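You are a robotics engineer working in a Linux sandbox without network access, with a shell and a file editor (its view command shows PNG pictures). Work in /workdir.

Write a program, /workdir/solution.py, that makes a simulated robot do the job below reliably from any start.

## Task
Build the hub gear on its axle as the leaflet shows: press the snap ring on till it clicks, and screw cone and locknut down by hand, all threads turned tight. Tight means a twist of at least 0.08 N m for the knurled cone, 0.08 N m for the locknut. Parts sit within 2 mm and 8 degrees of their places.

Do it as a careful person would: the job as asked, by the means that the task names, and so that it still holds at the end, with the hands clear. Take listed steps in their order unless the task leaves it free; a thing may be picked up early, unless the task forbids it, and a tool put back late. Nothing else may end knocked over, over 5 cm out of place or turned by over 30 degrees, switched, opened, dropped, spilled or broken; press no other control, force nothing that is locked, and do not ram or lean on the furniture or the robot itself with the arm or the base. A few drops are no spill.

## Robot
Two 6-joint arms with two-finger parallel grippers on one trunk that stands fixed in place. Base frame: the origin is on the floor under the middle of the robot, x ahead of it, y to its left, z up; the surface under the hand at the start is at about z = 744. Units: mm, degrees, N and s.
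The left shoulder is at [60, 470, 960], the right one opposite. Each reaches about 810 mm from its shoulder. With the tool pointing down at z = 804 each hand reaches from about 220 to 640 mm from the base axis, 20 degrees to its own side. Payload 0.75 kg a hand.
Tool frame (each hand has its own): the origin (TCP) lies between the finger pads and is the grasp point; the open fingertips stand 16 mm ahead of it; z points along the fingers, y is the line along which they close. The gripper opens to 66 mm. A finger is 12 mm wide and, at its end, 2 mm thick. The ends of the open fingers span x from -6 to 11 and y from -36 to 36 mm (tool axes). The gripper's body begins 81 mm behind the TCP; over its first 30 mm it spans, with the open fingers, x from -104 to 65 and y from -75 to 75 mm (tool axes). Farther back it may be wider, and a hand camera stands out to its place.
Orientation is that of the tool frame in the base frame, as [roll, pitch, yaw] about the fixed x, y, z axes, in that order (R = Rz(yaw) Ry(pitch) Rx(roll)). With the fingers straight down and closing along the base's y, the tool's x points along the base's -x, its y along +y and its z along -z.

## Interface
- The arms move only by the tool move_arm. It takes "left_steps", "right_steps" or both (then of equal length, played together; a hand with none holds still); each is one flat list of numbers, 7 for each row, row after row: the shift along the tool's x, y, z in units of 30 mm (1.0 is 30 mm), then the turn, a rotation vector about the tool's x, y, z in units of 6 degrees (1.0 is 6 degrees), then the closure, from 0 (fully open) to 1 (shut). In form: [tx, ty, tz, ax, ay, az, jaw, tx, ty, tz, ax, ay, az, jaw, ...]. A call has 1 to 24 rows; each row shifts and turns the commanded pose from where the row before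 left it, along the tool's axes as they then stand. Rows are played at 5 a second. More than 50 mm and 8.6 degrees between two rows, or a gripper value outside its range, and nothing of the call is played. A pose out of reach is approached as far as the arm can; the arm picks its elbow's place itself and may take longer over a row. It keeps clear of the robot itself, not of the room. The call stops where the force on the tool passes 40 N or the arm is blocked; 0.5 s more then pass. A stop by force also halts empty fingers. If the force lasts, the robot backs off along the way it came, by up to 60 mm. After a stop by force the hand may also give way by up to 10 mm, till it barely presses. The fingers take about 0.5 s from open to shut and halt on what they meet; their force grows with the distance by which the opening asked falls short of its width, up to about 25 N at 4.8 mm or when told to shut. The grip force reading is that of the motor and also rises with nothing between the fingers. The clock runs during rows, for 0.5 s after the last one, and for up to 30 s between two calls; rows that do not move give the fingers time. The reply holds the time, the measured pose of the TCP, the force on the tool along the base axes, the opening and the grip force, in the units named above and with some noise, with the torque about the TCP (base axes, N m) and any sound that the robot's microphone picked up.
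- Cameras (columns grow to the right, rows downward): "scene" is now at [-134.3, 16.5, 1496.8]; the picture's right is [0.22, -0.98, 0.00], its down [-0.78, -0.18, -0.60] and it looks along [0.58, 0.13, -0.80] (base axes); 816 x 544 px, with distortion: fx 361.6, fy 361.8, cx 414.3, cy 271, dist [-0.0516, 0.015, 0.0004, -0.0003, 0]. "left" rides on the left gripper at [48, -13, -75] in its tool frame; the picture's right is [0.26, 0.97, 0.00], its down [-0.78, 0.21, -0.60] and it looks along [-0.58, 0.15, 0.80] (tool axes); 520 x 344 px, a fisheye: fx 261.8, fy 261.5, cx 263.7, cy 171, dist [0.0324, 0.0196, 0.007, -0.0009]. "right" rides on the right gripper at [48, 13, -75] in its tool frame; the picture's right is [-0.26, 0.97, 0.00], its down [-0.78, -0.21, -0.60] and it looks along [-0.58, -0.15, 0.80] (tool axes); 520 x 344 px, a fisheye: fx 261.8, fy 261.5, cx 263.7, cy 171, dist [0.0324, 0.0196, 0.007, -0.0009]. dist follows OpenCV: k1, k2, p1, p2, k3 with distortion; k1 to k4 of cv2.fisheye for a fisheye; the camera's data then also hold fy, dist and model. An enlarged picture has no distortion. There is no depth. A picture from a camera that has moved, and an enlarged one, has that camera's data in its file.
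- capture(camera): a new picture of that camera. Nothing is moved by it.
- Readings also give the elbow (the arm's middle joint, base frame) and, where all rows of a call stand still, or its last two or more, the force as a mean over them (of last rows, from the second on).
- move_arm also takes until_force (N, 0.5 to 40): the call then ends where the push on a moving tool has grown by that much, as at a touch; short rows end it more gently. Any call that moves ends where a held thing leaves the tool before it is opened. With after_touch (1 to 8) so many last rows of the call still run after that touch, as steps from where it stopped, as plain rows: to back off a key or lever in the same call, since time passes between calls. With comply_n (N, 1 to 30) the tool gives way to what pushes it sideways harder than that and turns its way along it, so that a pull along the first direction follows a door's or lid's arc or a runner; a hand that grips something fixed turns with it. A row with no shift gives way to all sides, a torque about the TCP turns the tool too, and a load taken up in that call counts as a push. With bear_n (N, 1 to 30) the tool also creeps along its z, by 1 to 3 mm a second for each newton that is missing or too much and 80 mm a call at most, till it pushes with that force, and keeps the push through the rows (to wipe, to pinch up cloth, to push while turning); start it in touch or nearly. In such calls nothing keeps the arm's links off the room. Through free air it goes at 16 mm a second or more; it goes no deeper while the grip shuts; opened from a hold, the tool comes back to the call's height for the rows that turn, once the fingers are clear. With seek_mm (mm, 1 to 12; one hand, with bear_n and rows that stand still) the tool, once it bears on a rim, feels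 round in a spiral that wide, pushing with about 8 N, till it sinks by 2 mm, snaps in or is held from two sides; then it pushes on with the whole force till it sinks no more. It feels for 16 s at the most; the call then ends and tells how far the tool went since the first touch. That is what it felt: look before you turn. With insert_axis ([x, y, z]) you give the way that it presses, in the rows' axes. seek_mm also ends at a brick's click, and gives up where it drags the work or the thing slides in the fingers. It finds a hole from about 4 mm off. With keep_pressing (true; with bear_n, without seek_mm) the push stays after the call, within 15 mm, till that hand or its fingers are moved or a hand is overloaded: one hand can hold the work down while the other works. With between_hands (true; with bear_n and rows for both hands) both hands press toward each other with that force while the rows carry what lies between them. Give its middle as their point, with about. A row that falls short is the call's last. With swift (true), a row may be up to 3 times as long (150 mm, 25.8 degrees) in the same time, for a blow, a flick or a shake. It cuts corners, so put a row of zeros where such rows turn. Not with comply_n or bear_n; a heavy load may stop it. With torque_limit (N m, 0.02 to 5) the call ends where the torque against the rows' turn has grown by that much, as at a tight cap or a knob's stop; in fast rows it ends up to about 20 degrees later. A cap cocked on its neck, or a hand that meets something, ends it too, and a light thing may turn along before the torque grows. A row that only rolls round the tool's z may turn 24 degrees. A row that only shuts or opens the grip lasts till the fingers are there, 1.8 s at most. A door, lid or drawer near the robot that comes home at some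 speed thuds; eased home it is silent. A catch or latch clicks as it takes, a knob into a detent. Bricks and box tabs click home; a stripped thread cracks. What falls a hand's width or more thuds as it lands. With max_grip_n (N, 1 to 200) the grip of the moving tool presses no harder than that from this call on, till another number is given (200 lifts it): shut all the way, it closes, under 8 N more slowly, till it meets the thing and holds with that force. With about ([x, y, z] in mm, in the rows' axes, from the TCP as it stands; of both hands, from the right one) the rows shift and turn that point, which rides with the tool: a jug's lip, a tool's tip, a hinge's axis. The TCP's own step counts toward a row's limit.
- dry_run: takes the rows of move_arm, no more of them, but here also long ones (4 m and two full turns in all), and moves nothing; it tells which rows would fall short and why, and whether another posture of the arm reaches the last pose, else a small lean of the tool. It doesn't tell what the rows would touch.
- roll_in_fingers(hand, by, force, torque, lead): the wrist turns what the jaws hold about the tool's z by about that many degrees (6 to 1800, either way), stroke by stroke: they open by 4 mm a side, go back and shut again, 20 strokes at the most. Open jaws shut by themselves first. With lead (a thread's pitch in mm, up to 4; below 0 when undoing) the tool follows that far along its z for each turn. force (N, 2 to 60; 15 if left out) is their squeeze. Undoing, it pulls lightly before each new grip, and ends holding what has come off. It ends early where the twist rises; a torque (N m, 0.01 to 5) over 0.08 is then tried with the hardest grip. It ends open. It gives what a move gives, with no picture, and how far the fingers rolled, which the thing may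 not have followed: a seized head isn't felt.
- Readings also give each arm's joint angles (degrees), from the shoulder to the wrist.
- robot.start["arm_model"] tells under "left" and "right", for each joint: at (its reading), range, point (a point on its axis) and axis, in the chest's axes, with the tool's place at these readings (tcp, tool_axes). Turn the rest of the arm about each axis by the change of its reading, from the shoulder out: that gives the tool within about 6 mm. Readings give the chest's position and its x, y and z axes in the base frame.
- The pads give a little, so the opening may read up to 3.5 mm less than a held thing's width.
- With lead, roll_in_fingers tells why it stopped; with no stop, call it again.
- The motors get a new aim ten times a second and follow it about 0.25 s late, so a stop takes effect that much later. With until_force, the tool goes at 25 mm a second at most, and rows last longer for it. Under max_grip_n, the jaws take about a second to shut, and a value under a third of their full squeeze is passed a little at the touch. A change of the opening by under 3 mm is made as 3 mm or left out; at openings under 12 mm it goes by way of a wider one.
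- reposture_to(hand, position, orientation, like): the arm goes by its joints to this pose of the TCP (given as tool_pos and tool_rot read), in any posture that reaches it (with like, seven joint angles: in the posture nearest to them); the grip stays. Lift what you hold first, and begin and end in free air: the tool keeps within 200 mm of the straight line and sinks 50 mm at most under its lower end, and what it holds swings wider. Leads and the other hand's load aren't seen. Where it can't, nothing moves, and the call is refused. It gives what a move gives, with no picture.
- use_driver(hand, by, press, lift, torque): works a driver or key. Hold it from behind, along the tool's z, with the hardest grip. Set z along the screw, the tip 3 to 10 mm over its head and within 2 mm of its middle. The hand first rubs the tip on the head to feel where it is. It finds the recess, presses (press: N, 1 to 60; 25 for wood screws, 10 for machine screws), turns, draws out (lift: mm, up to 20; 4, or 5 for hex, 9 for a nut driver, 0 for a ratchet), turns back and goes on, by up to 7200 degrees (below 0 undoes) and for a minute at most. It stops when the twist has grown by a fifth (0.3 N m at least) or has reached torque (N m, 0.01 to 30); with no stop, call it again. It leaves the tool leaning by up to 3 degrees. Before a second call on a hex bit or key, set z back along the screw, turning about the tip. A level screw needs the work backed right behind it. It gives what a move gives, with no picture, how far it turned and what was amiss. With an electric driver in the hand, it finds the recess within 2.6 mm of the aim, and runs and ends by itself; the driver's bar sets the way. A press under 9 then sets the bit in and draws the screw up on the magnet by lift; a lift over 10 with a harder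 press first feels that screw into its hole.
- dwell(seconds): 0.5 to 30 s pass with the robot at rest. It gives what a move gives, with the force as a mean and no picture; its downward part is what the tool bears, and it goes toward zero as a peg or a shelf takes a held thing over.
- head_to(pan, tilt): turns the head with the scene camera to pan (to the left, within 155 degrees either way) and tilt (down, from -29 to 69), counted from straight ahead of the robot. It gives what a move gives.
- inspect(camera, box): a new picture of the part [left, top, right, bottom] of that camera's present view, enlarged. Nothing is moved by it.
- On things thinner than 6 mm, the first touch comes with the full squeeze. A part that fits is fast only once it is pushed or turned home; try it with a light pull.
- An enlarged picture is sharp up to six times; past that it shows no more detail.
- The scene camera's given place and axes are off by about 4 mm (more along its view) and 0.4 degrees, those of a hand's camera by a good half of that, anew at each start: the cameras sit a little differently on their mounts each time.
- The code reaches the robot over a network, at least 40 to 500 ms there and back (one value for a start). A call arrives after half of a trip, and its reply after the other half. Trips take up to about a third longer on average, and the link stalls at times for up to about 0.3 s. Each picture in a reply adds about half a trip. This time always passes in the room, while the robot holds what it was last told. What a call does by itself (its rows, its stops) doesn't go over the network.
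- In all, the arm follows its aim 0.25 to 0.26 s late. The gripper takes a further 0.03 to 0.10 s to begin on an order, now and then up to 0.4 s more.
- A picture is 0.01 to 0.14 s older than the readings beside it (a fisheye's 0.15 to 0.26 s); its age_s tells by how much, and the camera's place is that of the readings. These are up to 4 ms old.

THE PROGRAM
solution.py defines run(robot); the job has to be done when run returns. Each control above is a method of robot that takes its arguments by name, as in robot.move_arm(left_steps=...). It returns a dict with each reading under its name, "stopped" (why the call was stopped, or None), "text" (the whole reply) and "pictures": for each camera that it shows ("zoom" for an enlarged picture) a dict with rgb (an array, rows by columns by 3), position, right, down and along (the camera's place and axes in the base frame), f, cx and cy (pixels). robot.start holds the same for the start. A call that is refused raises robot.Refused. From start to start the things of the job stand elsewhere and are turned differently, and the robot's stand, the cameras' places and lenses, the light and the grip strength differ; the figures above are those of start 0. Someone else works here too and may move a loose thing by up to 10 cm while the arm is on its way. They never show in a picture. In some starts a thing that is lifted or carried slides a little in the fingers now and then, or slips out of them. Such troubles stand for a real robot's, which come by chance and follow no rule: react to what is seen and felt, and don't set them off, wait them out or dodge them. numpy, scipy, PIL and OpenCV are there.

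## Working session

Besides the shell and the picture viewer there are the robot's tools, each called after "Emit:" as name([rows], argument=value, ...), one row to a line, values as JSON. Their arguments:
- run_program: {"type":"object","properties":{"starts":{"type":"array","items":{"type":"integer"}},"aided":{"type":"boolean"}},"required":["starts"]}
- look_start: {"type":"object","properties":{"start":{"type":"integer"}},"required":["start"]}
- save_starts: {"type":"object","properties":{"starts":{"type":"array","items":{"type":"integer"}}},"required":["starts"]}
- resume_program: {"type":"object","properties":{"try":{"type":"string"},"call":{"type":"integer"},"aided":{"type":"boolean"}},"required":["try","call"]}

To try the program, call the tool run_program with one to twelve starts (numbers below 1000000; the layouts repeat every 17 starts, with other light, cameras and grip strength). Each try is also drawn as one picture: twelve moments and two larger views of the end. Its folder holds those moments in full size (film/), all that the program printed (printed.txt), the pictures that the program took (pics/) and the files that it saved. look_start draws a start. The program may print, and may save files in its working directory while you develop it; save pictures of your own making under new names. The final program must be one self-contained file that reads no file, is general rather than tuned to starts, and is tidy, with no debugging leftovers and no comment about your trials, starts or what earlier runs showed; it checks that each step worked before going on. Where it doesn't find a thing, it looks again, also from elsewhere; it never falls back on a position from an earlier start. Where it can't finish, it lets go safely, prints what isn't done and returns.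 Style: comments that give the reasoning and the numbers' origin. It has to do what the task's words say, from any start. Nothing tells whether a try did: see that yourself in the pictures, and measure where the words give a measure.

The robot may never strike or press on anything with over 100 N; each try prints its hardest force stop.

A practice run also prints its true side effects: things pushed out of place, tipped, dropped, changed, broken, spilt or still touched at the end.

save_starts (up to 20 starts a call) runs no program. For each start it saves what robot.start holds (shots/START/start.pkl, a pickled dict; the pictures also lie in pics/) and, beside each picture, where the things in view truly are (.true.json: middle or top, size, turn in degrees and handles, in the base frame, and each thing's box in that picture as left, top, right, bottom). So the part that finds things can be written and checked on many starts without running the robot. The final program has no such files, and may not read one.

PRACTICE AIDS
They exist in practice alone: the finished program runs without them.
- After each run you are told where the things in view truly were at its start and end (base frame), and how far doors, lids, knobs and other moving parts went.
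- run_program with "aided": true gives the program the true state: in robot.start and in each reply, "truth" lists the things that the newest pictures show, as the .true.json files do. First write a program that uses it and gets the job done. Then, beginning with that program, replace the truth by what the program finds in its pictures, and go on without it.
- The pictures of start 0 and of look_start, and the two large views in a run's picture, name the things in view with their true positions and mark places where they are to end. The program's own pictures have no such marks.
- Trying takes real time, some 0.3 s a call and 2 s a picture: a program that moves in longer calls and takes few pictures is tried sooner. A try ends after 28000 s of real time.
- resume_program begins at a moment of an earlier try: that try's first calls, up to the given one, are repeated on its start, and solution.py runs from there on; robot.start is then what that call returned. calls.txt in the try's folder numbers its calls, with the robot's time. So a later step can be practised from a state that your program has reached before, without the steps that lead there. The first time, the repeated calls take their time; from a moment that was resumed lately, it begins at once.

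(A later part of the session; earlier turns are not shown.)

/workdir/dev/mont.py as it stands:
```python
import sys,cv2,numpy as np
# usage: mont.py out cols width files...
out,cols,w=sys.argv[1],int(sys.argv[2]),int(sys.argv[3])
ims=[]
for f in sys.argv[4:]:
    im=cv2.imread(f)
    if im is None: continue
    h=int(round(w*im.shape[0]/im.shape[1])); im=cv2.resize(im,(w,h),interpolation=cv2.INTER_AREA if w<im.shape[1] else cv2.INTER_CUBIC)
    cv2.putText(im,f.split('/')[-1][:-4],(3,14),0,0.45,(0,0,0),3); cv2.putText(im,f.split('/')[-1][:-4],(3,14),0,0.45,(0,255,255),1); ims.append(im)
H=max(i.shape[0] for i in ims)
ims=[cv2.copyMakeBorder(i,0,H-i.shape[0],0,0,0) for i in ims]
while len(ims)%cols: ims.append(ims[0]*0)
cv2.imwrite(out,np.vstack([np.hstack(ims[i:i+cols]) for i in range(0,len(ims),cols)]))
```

Emit:
run_program(starts=[30,31,33,34,35,37])

```text
start 30: the program ran to its end; ended at 1956 s after 1497 calls; force stops 0; side effects: none; picture: runs/047_start30/film.png
truly, at the start (base frame, mm): ball cage middle [285.0, 138.0, 753.0], turned -90.0 degrees; ball cage middle [285.0, 75.0, 753.0], turned -90.0 degrees; planet carrier middle [360.0, 88.0, 753.0], turned -90.0 degrees; planet pin middle [446.0, 41.0, 754.0], turned -82.0 degrees; planet gear middle [246.0, 21.0, 749.0], turned -88.0 degrees; planet gear middle [328.0, -126.0, 749.0], turned -77.0 degrees; planet pin middle [417.0, -129.0, 754.0], turned -25.0 degrees; planet gear middle [249.0, -83.0, 749.0], turned -75.0 degrees; gear ring middle [457.0, 98.0, 755.0], turned 108.0 degrees; pawl middle [252.0, -39.0, 750.0], turned 111.0 degrees; pawl middle [296.0, -97.0, 750.0], turned 63.0 degrees; bronze clutch middle [290.0, 33.0, 750.0], turned -96.0 degrees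; ball ring middle [485.0, -15.0, 753.0], turned -164.0 degrees; sprocket driver middle [373.0, -180.0, 755.0], turned -90.0 degrees; dust ring middle [442.0, -195.0, 753.0], turned -90.0 degrees; three-lug sprocket middle [488.0, -100.0, 755.0], turned -90.0 degrees
truly, at the end (base frame, mm): ball cage middle [382.0, -30.0, 825.0], turned 125.0 degrees; ball cage middle [382.0, -30.0, 776.0], turned -89.0 degrees; planet carrier middle [382.0, -30.0, 784.0], turned 151.0 degrees; planet gear middle [374.0, -16.0, 794.0], turned 21.0 degrees; planet gear middle [399.0, -29.0, 794.0], turned -2.0 degrees; planet pin middle [373.0, -44.0, 792.0], turned 46.0 degrees; planet gear middle [373.0, -44.0, 794.0], turned 157.0 degrees; gear ring middle [382.0, -30.0, 800.0], turned 91.0 degrees; pawl middle [399.0, -30.0, 812.0], turned -89.0 degrees; pawl middle [365.0, -31.0, 812.0], turned 91.0 degrees; bronze clutch middle [382.0, -30.0, 812.0], turned 178.0 degrees; ball ring middle [382.0, -30.0, 815.0], turned -109.0 degrees; sprocket driver middle [382.0, -30.0, 831.0], turned 29.0 degrees; dust ring middle [382.0, -30.0, 833.0], turned 12.0 degrees; three-lug sprocket middle [382.0, -30.0, 836.0], turned -90.0 degrees; snap ring middle [382.0, -30.0, 840.0], turned 59.0 degrees
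Trouble: the gear ring is not where it was.
Trouble: the right arm was stopped: stopped in row 6 (right hand): the held thing left the tool; the commanded pose is now the measured one.
Done: the hub is built, the snap ring has clicked, and cone and locknut are tight.

start 31: the program ran to its end; ended at 1464 s after 1010 calls; force stops 0; side effects: none; picture: runs/047_start31/film.png
truly, at the start (base frame, mm): ball cage middle [335.0, 238.0, 753.0], turned -90.0 degrees; ball cage middle [335.0, 175.0, 753.0], turned -90.0 degrees; planet carrier middle [410.0, 188.0, 753.0], turned -90.0 degrees; planet pin middle [335.0, 207.0, 754.0], turned 7.0 degrees; planet gear middle [288.0, 105.0, 749.0], turned -102.0 degrees; planet pin middle [281.0, 165.0, 754.0], turned 8.0 degrees; planet gear middle [301.0, 38.0, 749.0], turned -88.0 degrees; planet pin middle [426.0, 132.0, 754.0], turned 100.0 degrees; planet gear middle [288.0, -5.0, 749.0], turned -104.0 degrees; gear ring middle [506.0, 215.0, 755.0], turned -100.0 degrees; pawl middle [453.0, 130.0, 750.0], turned -54.0 degrees; pawl middle [465.0, -48.0, 750.0], turned 172.0 degrees; bronze clutch middle [344.0, 130.0, 750.0], turned -86.0 degrees; ball ring middle [524.0, 110.0, 753.0], turned -30.0 degrees; sprocket driver middle [429.0, 2.0, 755.0], turned -91.0 degrees; dust ring middle [492.0, -95.0, 753.0], turned -90.0 degrees
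truly, at the end (base frame, mm): ball cage middle [432.0, 70.0, 825.0], turned -144.0 degrees; ball cage middle [432.0, 70.0, 776.0], turned -89.0 degrees; planet carrier middle [432.0, 70.0, 784.0], turned -90.0 degrees; planet gear middle [424.0, 84.0, 794.0], turned -169.0 degrees; planet pin middle [424.0, 84.0, 792.0], turned 77.0 degrees; planet gear middle [448.0, 70.0, 794.0], turned -78.0 degrees; planet gear middle [424.0, 55.0, 794.0], turned 178.0 degrees; gear ring middle [431.0, 70.0, 800.0], turned -91.0 degrees; pawl middle [414.0, 70.0, 812.0], turned 89.0 degrees; pawl middle [449.0, 70.0, 812.0], turned -91.0 degrees; bronze clutch middle [432.0, 70.0, 812.0], turned 0.0 degrees; ball ring middle [432.0, 70.0, 815.0], turned -31.0 degrees; sprocket driver middle [432.0, 70.0, 831.0], turned -89.0 degrees; dust ring middle [432.0, 70.0, 833.0], turned -104.0 degrees; three-lug sprocket middle [522.0, 213.0, 745.0], turned -14.0 degrees; snap ring middle [335.0, -90.0, 755.0], turned -90.0 degrees
Trouble: the planet gear is not where it was.
Trouble: the three-lug sprocket does not go into its place.
Trouble: no hand can take the three-lug sprocket to its place.
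Trouble: no hand can take the three-lug sprocket to its place.
Trouble: no hand can take the three-lug sprocket to its place.
Trouble: no hand can take the three-lug sprocket to its place.
Trouble: no hand can take the three-lug sprocket to its place.
Trouble: no hand can take the three-lug sprocket to its place.
Not done: the three-lug sprocket could not be fitted, so this and all later steps of the leaflet are left.

start 33: the program ran to its end; ended at 1348 s after 982 calls; force stops 0; side effects: none; picture: runs/047_start33/film.png
truly, at the start (base frame, mm): ball cage middle [335.0, 138.0, 753.0], turned -90.0 degrees; ball cage middle [335.0, 75.0, 753.0], turned -90.0 degrees; planet carrier middle [410.0, 88.0, 753.0], turned -90.0 degrees; planet gear middle [277.0, 33.0, 749.0], turned -98.0 degrees; planet pin middle [272.0, 98.0, 754.0], turned -90.0 degrees; planet gear middle [295.0, -133.0, 749.0], turned -113.0 degrees; planet gear middle [284.0, -78.0, 749.0], turned -91.0 degrees; gear ring middle [514.0, 140.0, 755.0], turned -89.0 degrees; pawl middle [470.0, 36.0, 750.0], turned 125.0 degrees; pawl middle [327.0, -104.0, 750.0], turned -108.0 degrees; bronze clutch middle [316.0, 14.0, 750.0], turned -96.0 degrees; ball ring middle [541.0, 7.0, 753.0], turned 117.0 degrees; sprocket driver middle [466.0, -111.0, 755.0], turned -82.0 degrees; dust ring middle [492.0, -195.0, 753.0], turned -90.0 degrees; three-lug sprocket middle [538.0, -100.0, 755.0], turned -90.0 degrees; snap ring middle [335.0, -190.0, 755.0], turned -90.0 degrees
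truly, at the end (base frame, mm): ball cage middle [335.0, 138.0, 753.0], turned -90.0 degrees; ball cage middle [432.0, -30.0, 776.0], turned 83.0 degrees; planet carrier middle [432.0, -30.0, 784.0], turned 150.0 degrees; planet gear middle [424.0, -16.0, 794.0], turned -55.0 degrees; planet gear middle [423.0, -44.0, 794.0], turned 144.0 degrees; planet gear middle [449.0, -30.0, 794.0], turned -1.0 degrees; gear ring middle [432.0, -29.0, 800.0], turned -91.0 degrees; pawl middle [420.0, -29.0, 814.0], turned 70.0 degrees; pawl middle [449.0, -29.0, 812.0], turned -91.0 degrees; bronze clutch middle [316.0, 14.0, 750.0], turned -96.0 degrees; ball ring middle [541.0, 7.0, 753.0], turned 117.0 degrees; sprocket driver middle [466.0, -111.0, 755.0], turned -82.0 degrees; dust ring middle [492.0, -195.0, 753.0], turned -90.0 degrees; three-lug sprocket middle [538.0, -100.0, 755.0], turned -90.0 degrees; snap ring middle [335.0, -190.0, 755.0], turned -90.0 degrees; knurled cone middle [393.0, -104.0, 748.0], turned -71.0 degrees
Trouble: the ball cage has tipped in the fingers.
Trouble: the pawl is not seen in its place.
Trouble: no hand can take the pawl to its place.
Trouble: no hand can take the pawl to its place.
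Trouble: no hand can take the pawl to its place.
Trouble: no hand can take the pawl to its place.
Trouble: no hand can take the pawl to its place.
Trouble: no hand can take the pawl to its place.
Trouble: no hand can take the pawl to its place.
Trouble: no hand can take the pawl to its place.
Not done: the pawl could not be fitted, so this and all later steps of the leaflet are left.

start 34: the program ran to its end; ended at 2009 s after 1585 calls; force stops 0; side effects: none; picture: runs/047_start34/film.png
truly, at the start (base frame, mm): ball cage middle [253.0, 239.0, 747.0], turned -91.0 degrees; ball cage middle [238.0, 179.0, 747.0], turned -112.0 degrees; planet carrier middle [360.0, 188.0, 753.0], turned -90.0 degrees; planet pin middle [277.0, -48.0, 754.0], turned -105.0 degrees; planet gear middle [222.0, 102.0, 753.0], turned -90.0 degrees; planet pin middle [360.0, -78.0, 754.0], turned -37.0 degrees; planet gear middle [238.0, 68.0, 749.0], turned -84.0 degrees; planet pin middle [361.0, 133.0, 754.0], turned 157.0 degrees; planet gear middle [236.0, -52.0, 749.0], turned -104.0 degrees; gear ring middle [452.0, 230.0, 755.0], turned -98.0 degrees; pawl middle [327.0, 36.0, 750.0], turned 143.0 degrees; pawl middle [331.0, -77.0, 750.0], turned -73.0 degrees; bronze clutch middle [286.0, 95.0, 752.0], turned -105.0 degrees; ball ring middle [477.0, 80.0, 753.0], turned -89.0 degrees; sprocket driver middle [369.0, -22.0, 755.0], turned -86.0 degrees; dust ring middle [442.0, -95.0, 753.0], turned -90.0 degrees
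truly, at the end (base frame, mm): ball cage middle [382.0, 70.0, 776.0], turned 16.0 degrees; ball cage middle [382.0, 70.0, 825.0], turned 132.0 degrees; planet carrier middle [382.0, 70.0, 784.0], turned 28.0 degrees; planet pin middle [374.0, 85.0, 792.0], turned -103.0 degrees; planet gear middle [374.0, 85.0, 794.0], turned 33.0 degrees; planet pin middle [373.0, 56.0, 792.0], turned 24.0 degrees; planet gear middle [373.0, 56.0, 794.0], turned 129.0 degrees; planet gear middle [398.0, 70.0, 794.0], turned -90.0 degrees; gear ring middle [382.0, 70.0, 800.0], turned -91.0 degrees; pawl middle [364.0, 70.0, 812.0], turned 89.0 degrees; pawl middle [399.0, 69.0, 812.0], turned -91.0 degrees; bronze clutch middle [382.0, 70.0, 812.0], turned -179.0 degrees; ball ring middle [382.0, 70.0, 815.0], turned -65.0 degrees; sprocket driver middle [382.0, 70.0, 831.0], turned -90.0 degrees; dust ring middle [382.0, 70.0, 833.0], turned -35.0 degrees; three-lug sprocket middle [382.0, 70.0, 836.0], turned 30.0 degrees
Trouble: the three-lug sprocket does not go into its place.
Done: the hub is built, the snap ring has clicked, and cone and locknut are tight.

start 35: the program ran to its end; ended at 2163 s after 1328 calls; force stops 0; side effects: none; picture: runs/047_start35/film.png
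truly, at the start (base frame, mm): ball cage middle [335.0, 138.0, 753.0], turned -87.0 degrees; ball cage middle [335.0, 75.0, 753.0], turned -90.0 degrees; planet carrier middle [410.0, 88.0, 753.0], turned -90.0 degrees; planet gear middle [304.0, 32.0, 749.0], turned -57.0 degrees; planet pin middle [309.0, -132.0, 754.0], turned -1.0 degrees; planet gear middle [322.0, -64.0, 749.0], turned -83.0 degrees; planet pin middle [359.0, -75.0, 754.0], turned 149.0 degrees; planet gear middle [286.0, -57.0, 749.0], turned -100.0 degrees; gear ring middle [533.0, 96.0, 755.0], turned -89.0 degrees; pawl middle [286.0, -166.0, 750.0], turned -98.0 degrees; pawl middle [430.0, -207.0, 750.0], turned -100.0 degrees; bronze clutch middle [374.0, 15.0, 750.0], turned -105.0 degrees; ball ring middle [526.0, 16.0, 753.0], turned 100.0 degrees; sprocket driver middle [426.0, -158.0, 755.0], turned -89.0 degrees; dust ring middle [492.0, -195.0, 753.0], turned -90.0 degrees; three-lug sprocket middle [538.0, -100.0, 755.0], turned -90.0 degrees
truly, at the end (base frame, mm): ball cage middle [432.0, -29.0, 825.0], turned 171.0 degrees; ball cage middle [432.0, -30.0, 776.0], turned -77.0 degrees; planet carrier middle [432.0, -30.0, 784.0], turned 31.0 degrees; planet gear middle [423.0, -16.0, 794.0], turned -109.0 degrees; planet pin middle [424.0, -45.0, 792.0], turned -121.0 degrees; planet gear middle [449.0, -29.0, 794.0], turned 59.0 degrees; planet pin middle [424.0, -16.0, 792.0], turned 82.0 degrees; planet gear middle [424.0, -44.0, 794.0], turned -11.0 degrees; gear ring middle [432.0, -29.0, 800.0], turned -88.0 degrees; pawl middle [415.0, -30.0, 812.0], turned 90.0 degrees; pawl middle [450.0, -28.0, 812.0], turned -88.0 degrees; bronze clutch middle [432.0,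 -29.0, 812.0], turned -91.0 degrees; ball ring middle [432.0, -29.0, 815.0], turned 89.0 degrees; sprocket driver middle [432.0, -30.0, 831.0], turned 32.0 degrees; dust ring middle [432.0, -29.0, 833.0], turned -113.0 degrees; three-lug sprocket middle [290.0, -144.0, 745.0], turned -147.0 degrees
Trouble: the three-lug sprocket has tipped in the fingers.
Trouble: the three-lug sprocket has tipped in the fingers.
Trouble: no hand can take the three-lug sprocket to its place.
Trouble: the three-lug sprocket has tipped in the fingers.
Trouble: no hand can take the three-lug sprocket to its place.
Trouble: no hand can take the three-lug sprocket to its place.
Trouble: no hand can take the three-lug sprocket to its place.
Not done: the three-lug sprocket could not be fitted, so this and all later steps of the leaflet are left.

start 37: the program ran to its end; ended at 284 s after 218 calls; force stops 0; side effects: planet carrier is still touched; picture: runs/047_start37/film.png
truly, at the start (base frame, mm): ball cage middle [435.0, 38.0, 753.0], turned -90.0 degrees; ball cage middle [435.0, -25.0, 753.0], turned -90.0 degrees; planet carrier middle [510.0, -12.0, 753.0], turned -90.0 degrees; planet pin middle [527.0, 37.0, 754.0], turned 54.0 degrees; planet gear middle [381.0, -60.0, 749.0], turned -104.0 degrees; planet gear middle [405.0, -120.0, 749.0], turned -87.0 degrees; planet gear middle [377.0, -186.0, 751.0], turned -97.0 degrees; gear ring middle [617.0, 31.0, 755.0], turned -104.0 degrees; pawl middle [559.0, -74.0, 750.0], turned -154.0 degrees; pawl middle [384.0, -280.0, 750.0], turned 45.0 degrees; bronze clutch middle [450.0, -74.0, 750.0], turned -101.0 degrees; ball ring middle [638.0, -114.0, 753.0], turned -115.0 degrees; sprocket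 driver middle [511.0, -221.0, 755.0], turned -54.0 degrees; dust ring middle [592.0, -295.0, 753.0], turned -90.0 degrees; three-lug sprocket middle [638.0, -200.0, 755.0], turned -90.0 degrees; snap ring middle [435.0, -290.0, 755.0], turned -90.0 degrees
truly, at the end (base frame, mm): ball cage middle [435.0, 38.0, 753.0], turned -90.0 degrees; ball cage middle [532.0, -130.0, 776.0], turned -90.0 degrees; planet carrier middle [535.0, -129.0, 840.0], turned -91.0 degrees; planet pin middle [527.0, 37.0, 754.0], turned 54.0 degrees; planet gear middle [381.0, -60.0, 749.0], turned -104.0 degrees; planet pin middle [602.0, -27.0, 754.0], turned 53.0 degrees; planet gear middle [405.0, -120.0, 749.0], turned -87.0 degrees; planet pin middle [513.0, -278.0, 754.0], turned 53.0 degrees; planet gear middle [377.0, -186.0, 751.0], turned -97.0 degrees; gear ring middle [617.0, 31.0, 755.0], turned -104.0 degrees; pawl middle [559.0, -74.0, 750.0], turned -154.0 degrees; pawl middle [384.0, -280.0, 750.0], turned 45.0 degrees; bronze clutch middle [450.0, -74.0, 750.0], turned -101.0 degrees; ball ring middle [638.0, -114.0, 753.0], turned -115.0 degrees; sprocket driver middle [511.0, -221.0, 755.0], turned -54.0 degrees; dust ring middle [592.0, -295.0, 753.0], turned -90.0 degrees
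Trouble: the planet carrier has tipped in the fingers.
Trouble: there is no place to lay the planet carrier down.
Trouble: there is no place to lay the planet carrier down.
Trouble: there is no place to lay the planet carrier down.
Trouble: there is no place to lay the planet carrier down.
Trouble: there is no place to lay the planet carrier down.
Trouble: there is no place to lay the planet carrier down.
Not done: the planet carrier could not be fitted, so this and all later steps of the leaflet are left.
Not done: the hands are not back at rest, since there is no place to lay the planet carrier down.
```

```bash
cd /workdir; tail -40 runs/047_start37/log.txt | cut -c1-260; ls runs/047_start37/dbg | tail -22
```

```text
    approach [ 0.6 -1.3 -1. ] [ 0.2 -0.9  0.2] [-0.  -0.2  0.5] [ 0.4  0.1 -0.5] elbow 76 [0.   0.07 1.  ]
    sink 18:0.0 13:0.8 10:-0.0 5:1.9 3:4.0 [-0.75  0.42]
    attempt 0: above 6.6 lift 0.0 mouth 19
    held planet carrier score 0.87 w 57.3 [-0.38 -0.   -0.12 -0.06 -3.06  0.32]
    stand share 0.38 n 58 [ 0.18 -0.09 -0.08  0.03  0.02  0.01]
    approach [-0.3 -0.6 -0.5] [-0.3 -0.2 -0.8] [0.5 0.2 1.7] [0.6 0.5 0.2] elbow 79 [0.   0.07 1.  ]
    sink 19:0.0 14:2.9 13:4.3 [0.28 0.95]
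    attempt 1: above 16.8 lift 0.0 mouth 19
    held planet carrier score 0.87 w 57.3 [-0.27 -0.03 -0.15  0.31 -2.48  0.36]
    stand share 0.36 n 52 [ 0.15 -0.34  0.11 -0.03 -0.02  0.02]
    approach [-0.1 -0.4 -1.4] [0.4 0.3 0.9] [ 0.3  0.4 -0.1] [-1.3  0.3 -0.4] elbow 82 [0.   0.07 1.  ]
    sink 18:0.0 13:1.2 10:0.1 6:1.3 3:4.3 [-0.4   0.26]
    attempt 2: above 6.9 lift 0.0 mouth 19
    held planet carrier score 0.84 w 57.3 [-0.13 -0.02 -0.07  0.19 -1.14  0.17]
    stand share 0.25 n 36 [ 0.34 -0.41  0.15 -0.06  0.   -0.  ]
    approach [-0.2 -0.2  2.2] [ 0.4 -0.1  0.1] [-0.1  0.2 -0. ] [-0.8  0.9 -0.6] elbow 83 [0.   0.07 1.  ]
    sink 18:0.0 13:-0.5 9:-0.7 4:2.5 2:4.0 [-1.    0.79]
    attempt 3: above 6.3 lift 0.0 mouth 19
    held planet carrier score 0.85 w 57.3 [-0.4  -0.01 -0.17  0.   -3.6   0.42]
    stand share 0.32 n 46 [-0.03 -0.22  0.06 -0.02 -0.   -0.  ]
    approach [-0.7  0.  -0.7] [-0.2  0.5  0.8] [-0.5  0.2 -0.9] [ 0.2  0.2 -0. ] elbow 86 [0.   0.07 1.  ]
    sink 18:0.0 14:2.6 10:5.3 [0.56 0.64]
    attempt 4: above 15.8 lift 0.0 mouth 19
    held planet carrier score 0.85 w 57.0 [-0.6  -0.02 -0.36 -0.06 -5.43  0.79]
Trouble: the planet carrier has tipped in the fingers.
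== checkpoint t_190 call 190
Trouble: there is no place to lay the planet carrier down.
== checkpoint t_194 call 194
Trouble: there is no place to lay the planet carrier down.
== checkpoint t_198 call 198
Trouble: there is no place to lay the planet carrier down.
== checkpoint t_202 call 202
Trouble: there is no place to lay the planet carrier down.
== checkpoint t_206 call 206
Trouble: there is no place to lay the planet carrier down.
== checkpoint t_210 call 210
Trouble: there is no place to lay the planet carrier down.
== checkpoint t_214 call 214
Not done: the planet carrier could not be fitted, so this and all later steps of the leaflet are left.
Not done: the hands are not back at rest, since there is no place to lay the planet carrier down.
016_stand.jpg
017_stand.jpg
018_stand.jpg
019_far-ball-cage.jpg
020_held-ball-cage.jpg
021_held-ball-cage.jpg
022_stand.jpg
023_held-ball-cage.jpg
024_check-ball-cage.jpg
025_far-planet-carrier.jpg
026_held-planet-carrier.jpg
027_held-planet-carrier.jpg
028_stand.jpg
029_held-planet-carrier.jpg
030_stand.jpg
031_held-planet-carrier.jpg
032_stand.jpg
033_held-planet-carrier.jpg
034_stand.jpg
035_held-planet-carrier.jpg
036_stand.jpg
037_held-planet-carrier.jpg
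```

```bash
cd /workdir && grep -n "sprocket" runs/047_start31/log.txt | head -5; awk '/choose three-lug/{f=1} f' runs/047_start31/log.txt | cut -c1-240 | head -150
```

```text
3:   lost ['ball cage', 'ball cage', 'planet carrier', 'planet pin', 'planet pin', 'planet pin', 'planet gear', 'planet gear', 'planet gear', 'gear ring', 'pawl', 'pawl', 'bronze clutch', 'ball ring', 'sprocket driver', 'dust ring', 'three-lug sprocket', 'snap ring', 'knurled cone', 'locknut']
8:   found three-lug sprocket 1.16 [105.24 -69.67   9.81] -90 0
10:   found sprocket driver 1.08 [ -3.37 -68.12  -0.25] 29 0
266:  choose sprocket driver direct 4.1 pick 1.3 seat 0.9 lean 0
267:    loose sprocket driver score 0.86 lean 0 [ 0.47  0.32 -0.39] [429.23   2.21 744.29]
  choose three-lug sprocket direct 6.4 pick 2.7 seat 2.3 lean 0
    loose three-lug sprocket score 0.73 lean 0 [ 0.2  -0.57 -0.75] [537.57  -0.3  753.99]
  pick three-lug sprocket left cost 6.3 b 374 tilt -28 turn 120 lift 2.0 slope 0
    approach [0.9 1.3 1.4] [0.  1.2 1.7] [-0.3 -0.6 -0. ] [-1.6 -0.2 -2.1] elbow 49 [0.13 0.14 1.  ]
    shut: miss [-1.3   0.87 -2.1 ] 
    shut: width 55.4 of 57
    held three-lug sprocket score 0.65 w 55.4 [ 0.18  0.09 -0.26 -0.77  0.07 -0.21]
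    held three-lug sprocket score 0.64 w 55.4 [-0.    0.   -0.01  0.05 -0.01 -0.04]
    built sprocket driver score 0.86 [ -0.71   0.38  -0.49  -0.02  -0.16 120.69]
    approach [ 0.3 -0.4  0.4] [-0.7  0.6  0.4] [-0.1  0.5  0.1] [0.2 0.  0.1] elbow 90 [0.1  0.14 1.  ]
    sink 4:0.0 -0:4.2 [ 1.58 -1.49]
    attempt 0: above 3.9 lift 2.0 mouth 7
    held three-lug sprocket score 0.63 w 55.4 [-0.02  0.    0.02  0.01 -0.61 -0.07]
    built sprocket driver score 0.86 [ -0.53   0.66  -0.46   0.04  -0.18 120.59]
    approach [-0.6  1.2  0.2] [ 0.3 -0.5 -0.8] [-0.6 -0.  -0.2] [-0.2 -0.3  0.2] elbow 90 [0.11 0.14 1.  ]
    sink 4:0.0 -0:4.0 [ 0.71 -1.06]
    attempt 1: above 3.7 lift 2.0 mouth 7
    held three-lug sprocket score 0.66 w 55.4 [-0.01 -0.   -0.01 -0.   -0.48 -0.05]
    built sprocket driver score 0.82 [ -0.53   0.42  -0.63  -0.05   0.01 120.74]
    approach [-0.3  0.1 -0.6] [ 0.1  0.1 -0.4] [0.5 0.3 0.6] [ 0.2 -1.1  1.1] elbow 90 [0.11 0.14 1.  ]
    sink 5:0.0 1:3.6 [ 0.95 -1.33]
    attempt 2: above 4.2 lift 2.0 mouth 7
    held three-lug sprocket score 0.64 w 55.4 [-0.01 -0.   -0.02 -0.02 -0.47 -0.06]
    built sprocket driver score 0.85 [ -0.53   0.65  -0.54   0.19  -0.53 120.65]
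    approach [ 0.3  1.2 -0.6] [ 0.1 -0.6 -0.1] [-0.2 -0.  -0. ] [-0.3  0.6  1. ] elbow 91 [0.11 0.14 1.  ]
    sink 5:0.0 1:3.6 [ 0.11 -0.71]
    attempt 3: above 4.1 lift 2.0 mouth 7
    held three-lug sprocket score 0.66 w 55.4 [ 0.    0.   -0.   -0.   -0.04 -0.03]
    built sprocket driver score 0.86 [ -0.66   0.5   -0.63   0.06  -0.25 120.74]
    approach [0.5 1.1 0.6] [-0.4  0.3  0.7] [-0.  -0.2 -0. ] [0.1 0.2 0.8] elbow 91 [0.11 0.14 1.  ]
    sink 5:0.0 0:3.7 -2:5.8 [ 2.21 -2.1 ]
    attempt 4: above 3.9 lift 2.0 mouth 7
    held three-lug sprocket score 0.66 w 55.4 [-0.02  0.01  0.    0.05 -0.81 -0.05]
    built sprocket driver score 0.87 [ -0.46   0.33  -0.73   0.02  -0.16 120.85]
    approach [ 0.1  0.7 -0.4] [ 0.1 -0.3  0.1] [-0.2 -0.2  0.4] [0.5 0.2 0.5] elbow 91 [0.12 0.14 1.  ]
    sink 4:0.0 -0:4.2 -2:5.9 [ 1.04 -1.01]
    attempt 5: above 4.1 lift 2.0 mouth 7
    held three-lug sprocket score 0.66 w 55.4 [-0.02 -0.   -0.02 -0.03 -0.76 -0.07]
    built sprocket driver score 0.84 [ -0.67   0.45  -0.55  -0.02  -0.19 120.91]
    approach [0.2 0.5 0.7] [0.2 0.8 0.1] [-0.  -0.5 -0.7] [ 0.5 -0.2  0.3] elbow 92 [0.12 0.14 1.  ]
    sink 4:0.0 -0:4.1 -2:6.0 [ 1.1  -3.33]
    attempt 6: above 3.9 lift 2.0 mouth 7
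    held three-lug sprocket score 0.70 w 55.4 [-0.   -0.01 -0.05 -0.05 -0.71 -0.08]
    built sprocket driver score 0.83 [ -0.7    0.45  -0.7   -0.1   -0.11 121.05]
    approach [ 1.2  0.8 -0.2] [ 0.  -0.2  0.4] [0.  0.3 1.2] [-0.4  0.5  0.1] elbow 93 [0.13 0.14 1.  ]
    sink 4:0.0 -0:4.4 -2:5.8 [ 2.03 -0.02]
    attempt 7: above 3.9 lift 2.0 mouth 7
    held three-lug sprocket score 0.67 w 55.4 [-0.02  0.01 -0.03  0.07 -1.02 -0.04]
    built sprocket driver score 0.86 [ -0.5    0.2   -0.7   -0.18  -0.04 121.36]
    approach [0.1 0.3 1.4] [0.2 0.9 0.9] [ 0.3 -0.2 -1.2] [0.2 0.5 0.3] elbow 93 [0.14 0.14 1.  ]
    sink 4:0.0 -0:4.4 -3:7.5 [ 0.69 -2.15]
    attempt 8: above 4.2 lift 2.0 mouth 7
    held three-lug sprocket score 0.69 w 55.4 [-0.02  0.   -0.03  0.02 -0.92 -0.07]
    built sprocket driver score 0.84 [ -0.55   0.07  -0.74  -0.27  -0.19 121.43]
    approach [-0.2  0.5 -0.7] [0.4 0.7 0.7] [-0.4  0.8 -0.3] [ 0.5 -0.9  0.5] elbow 94 [0.14 0.14 1.  ]
    sink 5:0.0 0:4.1 -3:7.5 [ 2.91 -3.19]
    attempt 9: above 4.0 lift 2.0 mouth 7
    held three-lug sprocket score 0.68 w 55.4 [-0.02 -0.   -0.04  0.06 -1.29 -0.06]
    built sprocket driver score 0.85 [ -0.45   0.05  -0.89  -0.13  -0.16 121.51]
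    approach [-0.2  1.  -0.4] [0.2 0.1 0.4] [ 1.  -0.1  0.8] [ 0.  -0.1  0.4] elbow 95 [0.15 0.14 1.  ]
    sink 4:0.0 -0:4.3 -3:7.6 [ 0.23 -1.28]
    attempt 10: above 4.2 lift 2.0 mouth 7
    held three-lug sprocket score 0.66 w 55.4 [-0.01 -0.   -0.05  0.01 -0.91 -0.06]
    built sprocket driver score 0.82 [ -0.69   0.42  -0.75  -0.36  -0.33 121.61]
    approach [ 0.2  0.7 -1. ] [0.9 0.4 1.4] [ 0.5 -0.7  0.2] [0.4 0.1 0.5] elbow 95 [0.16 0.14 1.  ]
    sink 4:0.0 -0:4.4 -3:7.4 [ 1.27 -3.68]
    attempt 11: above 4.3 lift 2.0 mouth 7
Trouble: the three-lug sprocket does not go into its place.
== checkpoint t_894 call 894
    held three-lug sprocket score 0.67 w 55.4 [-0.11 -0.02  0.15  0.79 -2.01 -0.72]
    approach [ 0.9  0.1 -0.1] [0.4 0.9 0.3] [-0.7 -0.3  0.2] [1.1 0.6 3.9] elbow 98 [0.22 0.14 1.  ]
    sink 4:0.0 -1:4.2 [ 2.47 -0.69]
    attempt 0: above 3.5 lift 0.0 mouth 0
   lost ['three-lug sprocket']
   found three-lug sprocket 1.16 [ 89.   142.17  -0.19] -14 0
   examine [521.28 212.12 746.24] [('three-lug sprocket', 0.94, 293, 0)]
   missing []
  choose three-lug sprocket direct inf pick inf seat 2.4 lean 0
Trouble: no hand can take the three-lug sprocket to its place.
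== checkpoint t_923 call 923
   lost ['three-lug sprocket']
   found three-lug sprocket 1.16 [ 89.   142.16  -0.19] -14 0
   examine [521.28 212.12 746.24] [('three-lug sprocket', 0.94, 293, 0)]
   missing []
  choose three-lug sprocket direct inf pick inf seat 2.4 lean 0
Trouble: no hand can take the three-lug sprocket to its place.
== checkpoint t_939 call 939
   lost ['three-lug sprocket']
   found three-lug sprocket 1.16 [ 89.   142.17  -0.19] -14 0
   examine [521.28 212.12 746.25] [('three-lug sprocket', 0.93, 292, 0)]
   missing []
  choose three-lug sprocket direct inf pick inf seat 2.4 lean 0
Trouble: no hand can take the three-lug sprocket to its place.
== checkpoint t_955 call 955
   lost ['three-lug sprocket']
   found three-lug sprocket 1.16 [ 89.   142.17  -0.19] -14 0
   examine [521.28 212.12 746.25] [('three-lug sprocket', 0.94, 293, 0)]
   missing []
  choose three-lug sprocket direct inf pick inf seat 2.4 lean 0
Trouble: no hand can take the three-lug sprocket to its place.
== checkpoint t_971 call 971
   lost ['three-lug sprocket']
   found three-lug sprocket 1.16 [ 89.   142.17  -0.19] -14 0
   examine [521.28 212.12 746.25] [('three-lug sprocket', 0.94, 293, 0)]
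   missing []
  choose three-lug sprocket direct inf pick inf seat 2.4 lean 0
Trouble: no hand can take the three-lug sprocket to its place.
== checkpoint t_987 call 987
   lost ['three-lug sprocket']
   found three-lug sprocket 1.16 [ 89.   142.17  -0.19] -14 0
   examine [521.28 212.12 746.25] [('three-lug sprocket', 0.94, 293, 0)]
   missing []
  choose three-lug sprocket direct inf pick inf seat 2.4 lean 0
Trouble: no hand can take the three-lug sprocket to its place.
== checkpoint t_1003 call 1003
Not done: the three-lug sprocket could not be fitted, so this and all later steps of the leaflet are left.
```

```bash
cd /workdir && ls runs/047_start31/dbg | grep -n -i "sprocket" | head -30; d=runs/047_start31/dbg; python3 dev/mont.py m0.jpg 3 640 $(ls $d/*three-lug* | head -4) $(ls $d/*built-sprocket-driver* | sed -n '2,3p')
```

```text
116:116_far-sprocket-driver.jpg
117:117_held-sprocket-driver.jpg
118:118_held-sprocket-driver.jpg
120:120_held-sprocket-driver.jpg
121:121_check-sprocket-driver.jpg
125:125_built-sprocket-driver.jpg
127:127_built-sprocket-driver.jpg
130:130_far-three-lug-sprocket.jpg
131:131_held-three-lug-sprocket.jpg
132:132_held-three-lug-sprocket.jpg
133:133_built-sprocket-driver.jpg
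134:134_held-three-lug-sprocket.jpg
135:135_built-sprocket-driver.jpg
136:136_held-three-lug-sprocket.jpg
137:137_built-sprocket-driver.jpg
138:138_held-three-lug-sprocket.jpg
139:139_built-sprocket-driver.jpg
140:140_held-three-lug-sprocket.jpg
141:141_built-sprocket-driver.jpg
142:142_held-three-lug-sprocket.jpg
143:143_built-sprocket-driver.jpg
144:144_held-three-lug-sprocket.jpg
145:145_built-sprocket-driver.jpg
146:146_held-three-lug-sprocket.jpg
147:147_built-sprocket-driver.jpg
148:148_held-three-lug-sprocket.jpg
149:149_built-sprocket-driver.jpg
150:150_held-three-lug-sprocket.jpg
151:151_built-sprocket-driver.jpg
152:152_held-three-lug-sprocket.jpg
```

```bash
cd /workdir && d=runs/047_start31/dbg; python3 dev/mont.py m0.jpg 2 800 $d/130* $d/132* $d/133* $d/121*
```

```text
(no output)
```

View /workdir/m0.jpg

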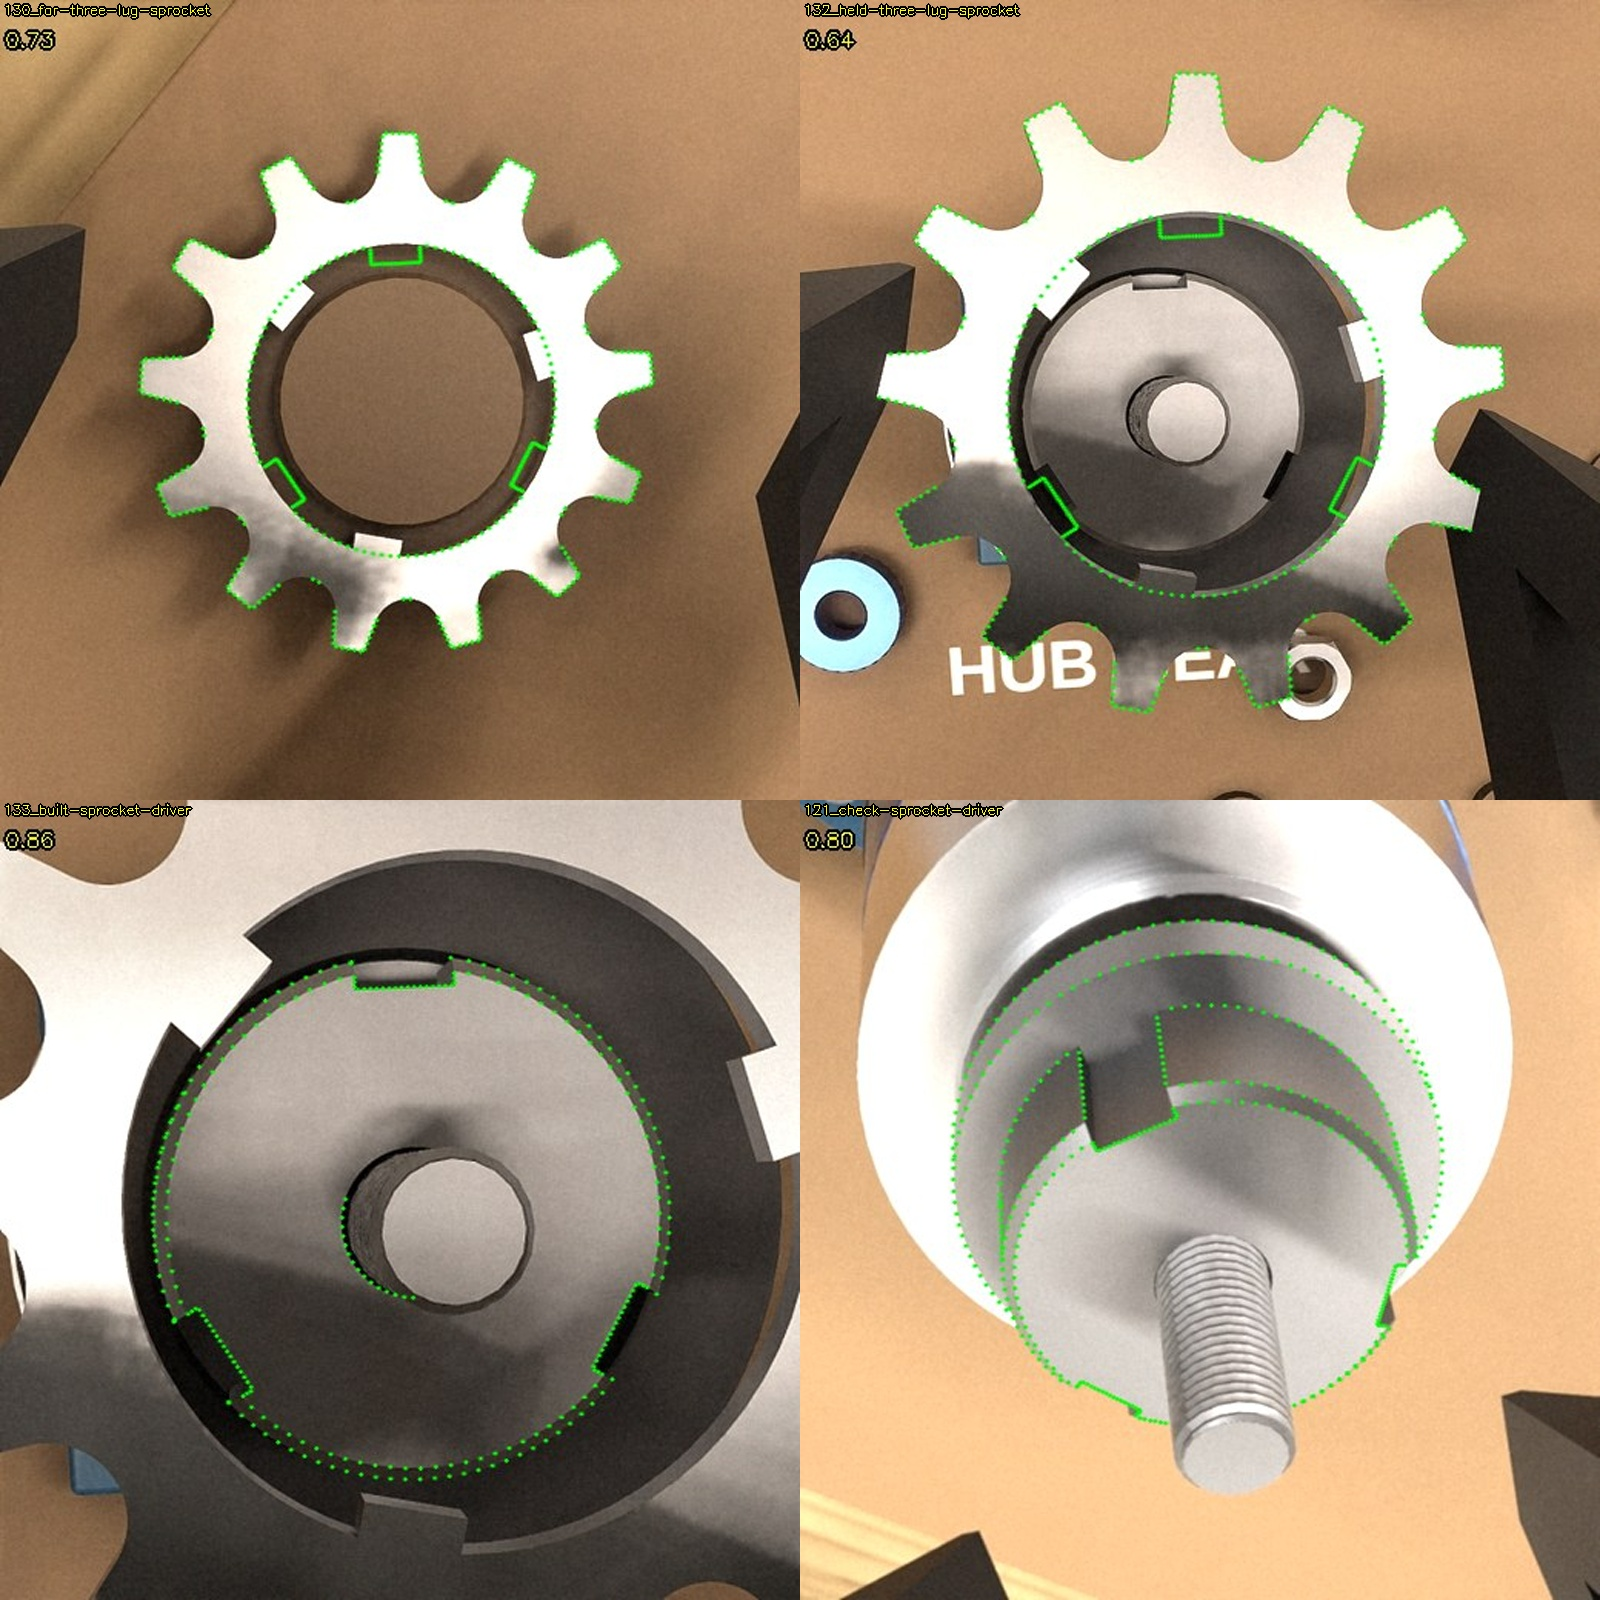

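```bash
cd /workdir && d=runs/047_start37/dbg; python3 dev/mont.py m0.jpg 2 800 $d/027* $d/028* $d/033* $d/034*; sed -n '/choose planet carrier/,/attempt 0/p' runs/047_start37/log.txt | cut -c1-200;  sed -n '/choose planet carrier/,/check planet carrier/p' runs/045_start37/log.txt | cut -c1-200
```

```text
  choose planet carrier direct 3.3 pick 1.9 seat 1.1 lean 0
    loose planet carrier score 0.93 lean 1 [-0.71  0.12  0.14] [512.81 -15.63 748.63]
  pick planet carrier right cost 3.4 b 210 tilt -22 turn 120 lift 0.0 slope 0
    approach [ 1.  -0.3  0.8] [1.1 0.1 1.7] [-0.4  0.7 -0.2] [-0.7  0.7  1.1] elbow 55 [0.14 0.07 1.  ]
    shut: miss [-0.93  0.03  1.09] 
    shut: width 57.3 of 58
    held planet carrier score 0.92 w 57.3 [ 0.1  -0.05  0.2   0.13 -0.11  0.02]
    held planet carrier score 0.86 w 57.3 [-0.02  0.01  0.01 -0.06  0.14 -0.01]
    stand share 0.34 n 52 [ 0.18  0.   -0.02  0.03  0.02  0.03]
    redo [-1.9 -0.  -0.7] [-2.6 -0.3 -2.3] [-3.8 -0.1 -3.7]
    approach [ 0.6 -1.3 -1. ] [ 0.2 -0.9  0.2] [-0.  -0.2  0.5] [ 0.4  0.1 -0.5] elbow 76 [0.   0.07 1.  ]
    sink 18:0.0 13:0.8 10:-0.0 5:1.9 3:4.0 [-0.75  0.42]
    attempt 0: above 6.6 lift 0.0 mouth 19
  choose planet carrier direct 3.3 pick 1.9 seat 1.1
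    loose planet carrier score 0.90 lean 0 [0.75 1.47 0.59] [514.66 -14.34 748.81]
  pick planet carrier right cost 3.4 b 12 tilt 20 turn 120 lift 0.0
    approach [-0.4 -1.3  0.4] [0.2 0.1 2.1] [ 0.5  0.1 -0.4] [-0.5 -0.1 -0.3] elbow 47 [ 0.11 -0.07  1.  ]
    shut: miss [-0.26 -0.47 -0.27]
    shut: width 57.3 of 58
    held planet carrier score 0.91 w 57.3 [-0.39  0.1  -0.03  0.02 -0.19  0.18]
    held planet carrier score 0.91 w 57.3 [-0.03 -0.   -0.01  0.05 -0.19 -0.08]
    stand share 0.89 n 239 [-0.07  0.67  0.35 -0.02  0.02 -0.1 ]
    approach [-0.7  0.5 -1.4] [-0.7  0.2 -0.7] [0.1 0.1 0.1] [ 0.9 -0.3  0.7] elbow 74 [ 0.   -0.07  1.  ]
    sink 19:0.0 15:-0.5 10:-0.5 6:-0.5 1:-0.1 -2:1.0 [0.36 0.3 ]
    attempt 0: above -1.0 lift 0.0 mouth 19
    held planet carrier score 0.89 w 57.3 [ 0.06  0.01  0.04 -0.11  0.22  0.18]
    check planet carrier score 0.91 [ 0.11  0.17  1.05 -0.33  0.4   0.1 ]
```

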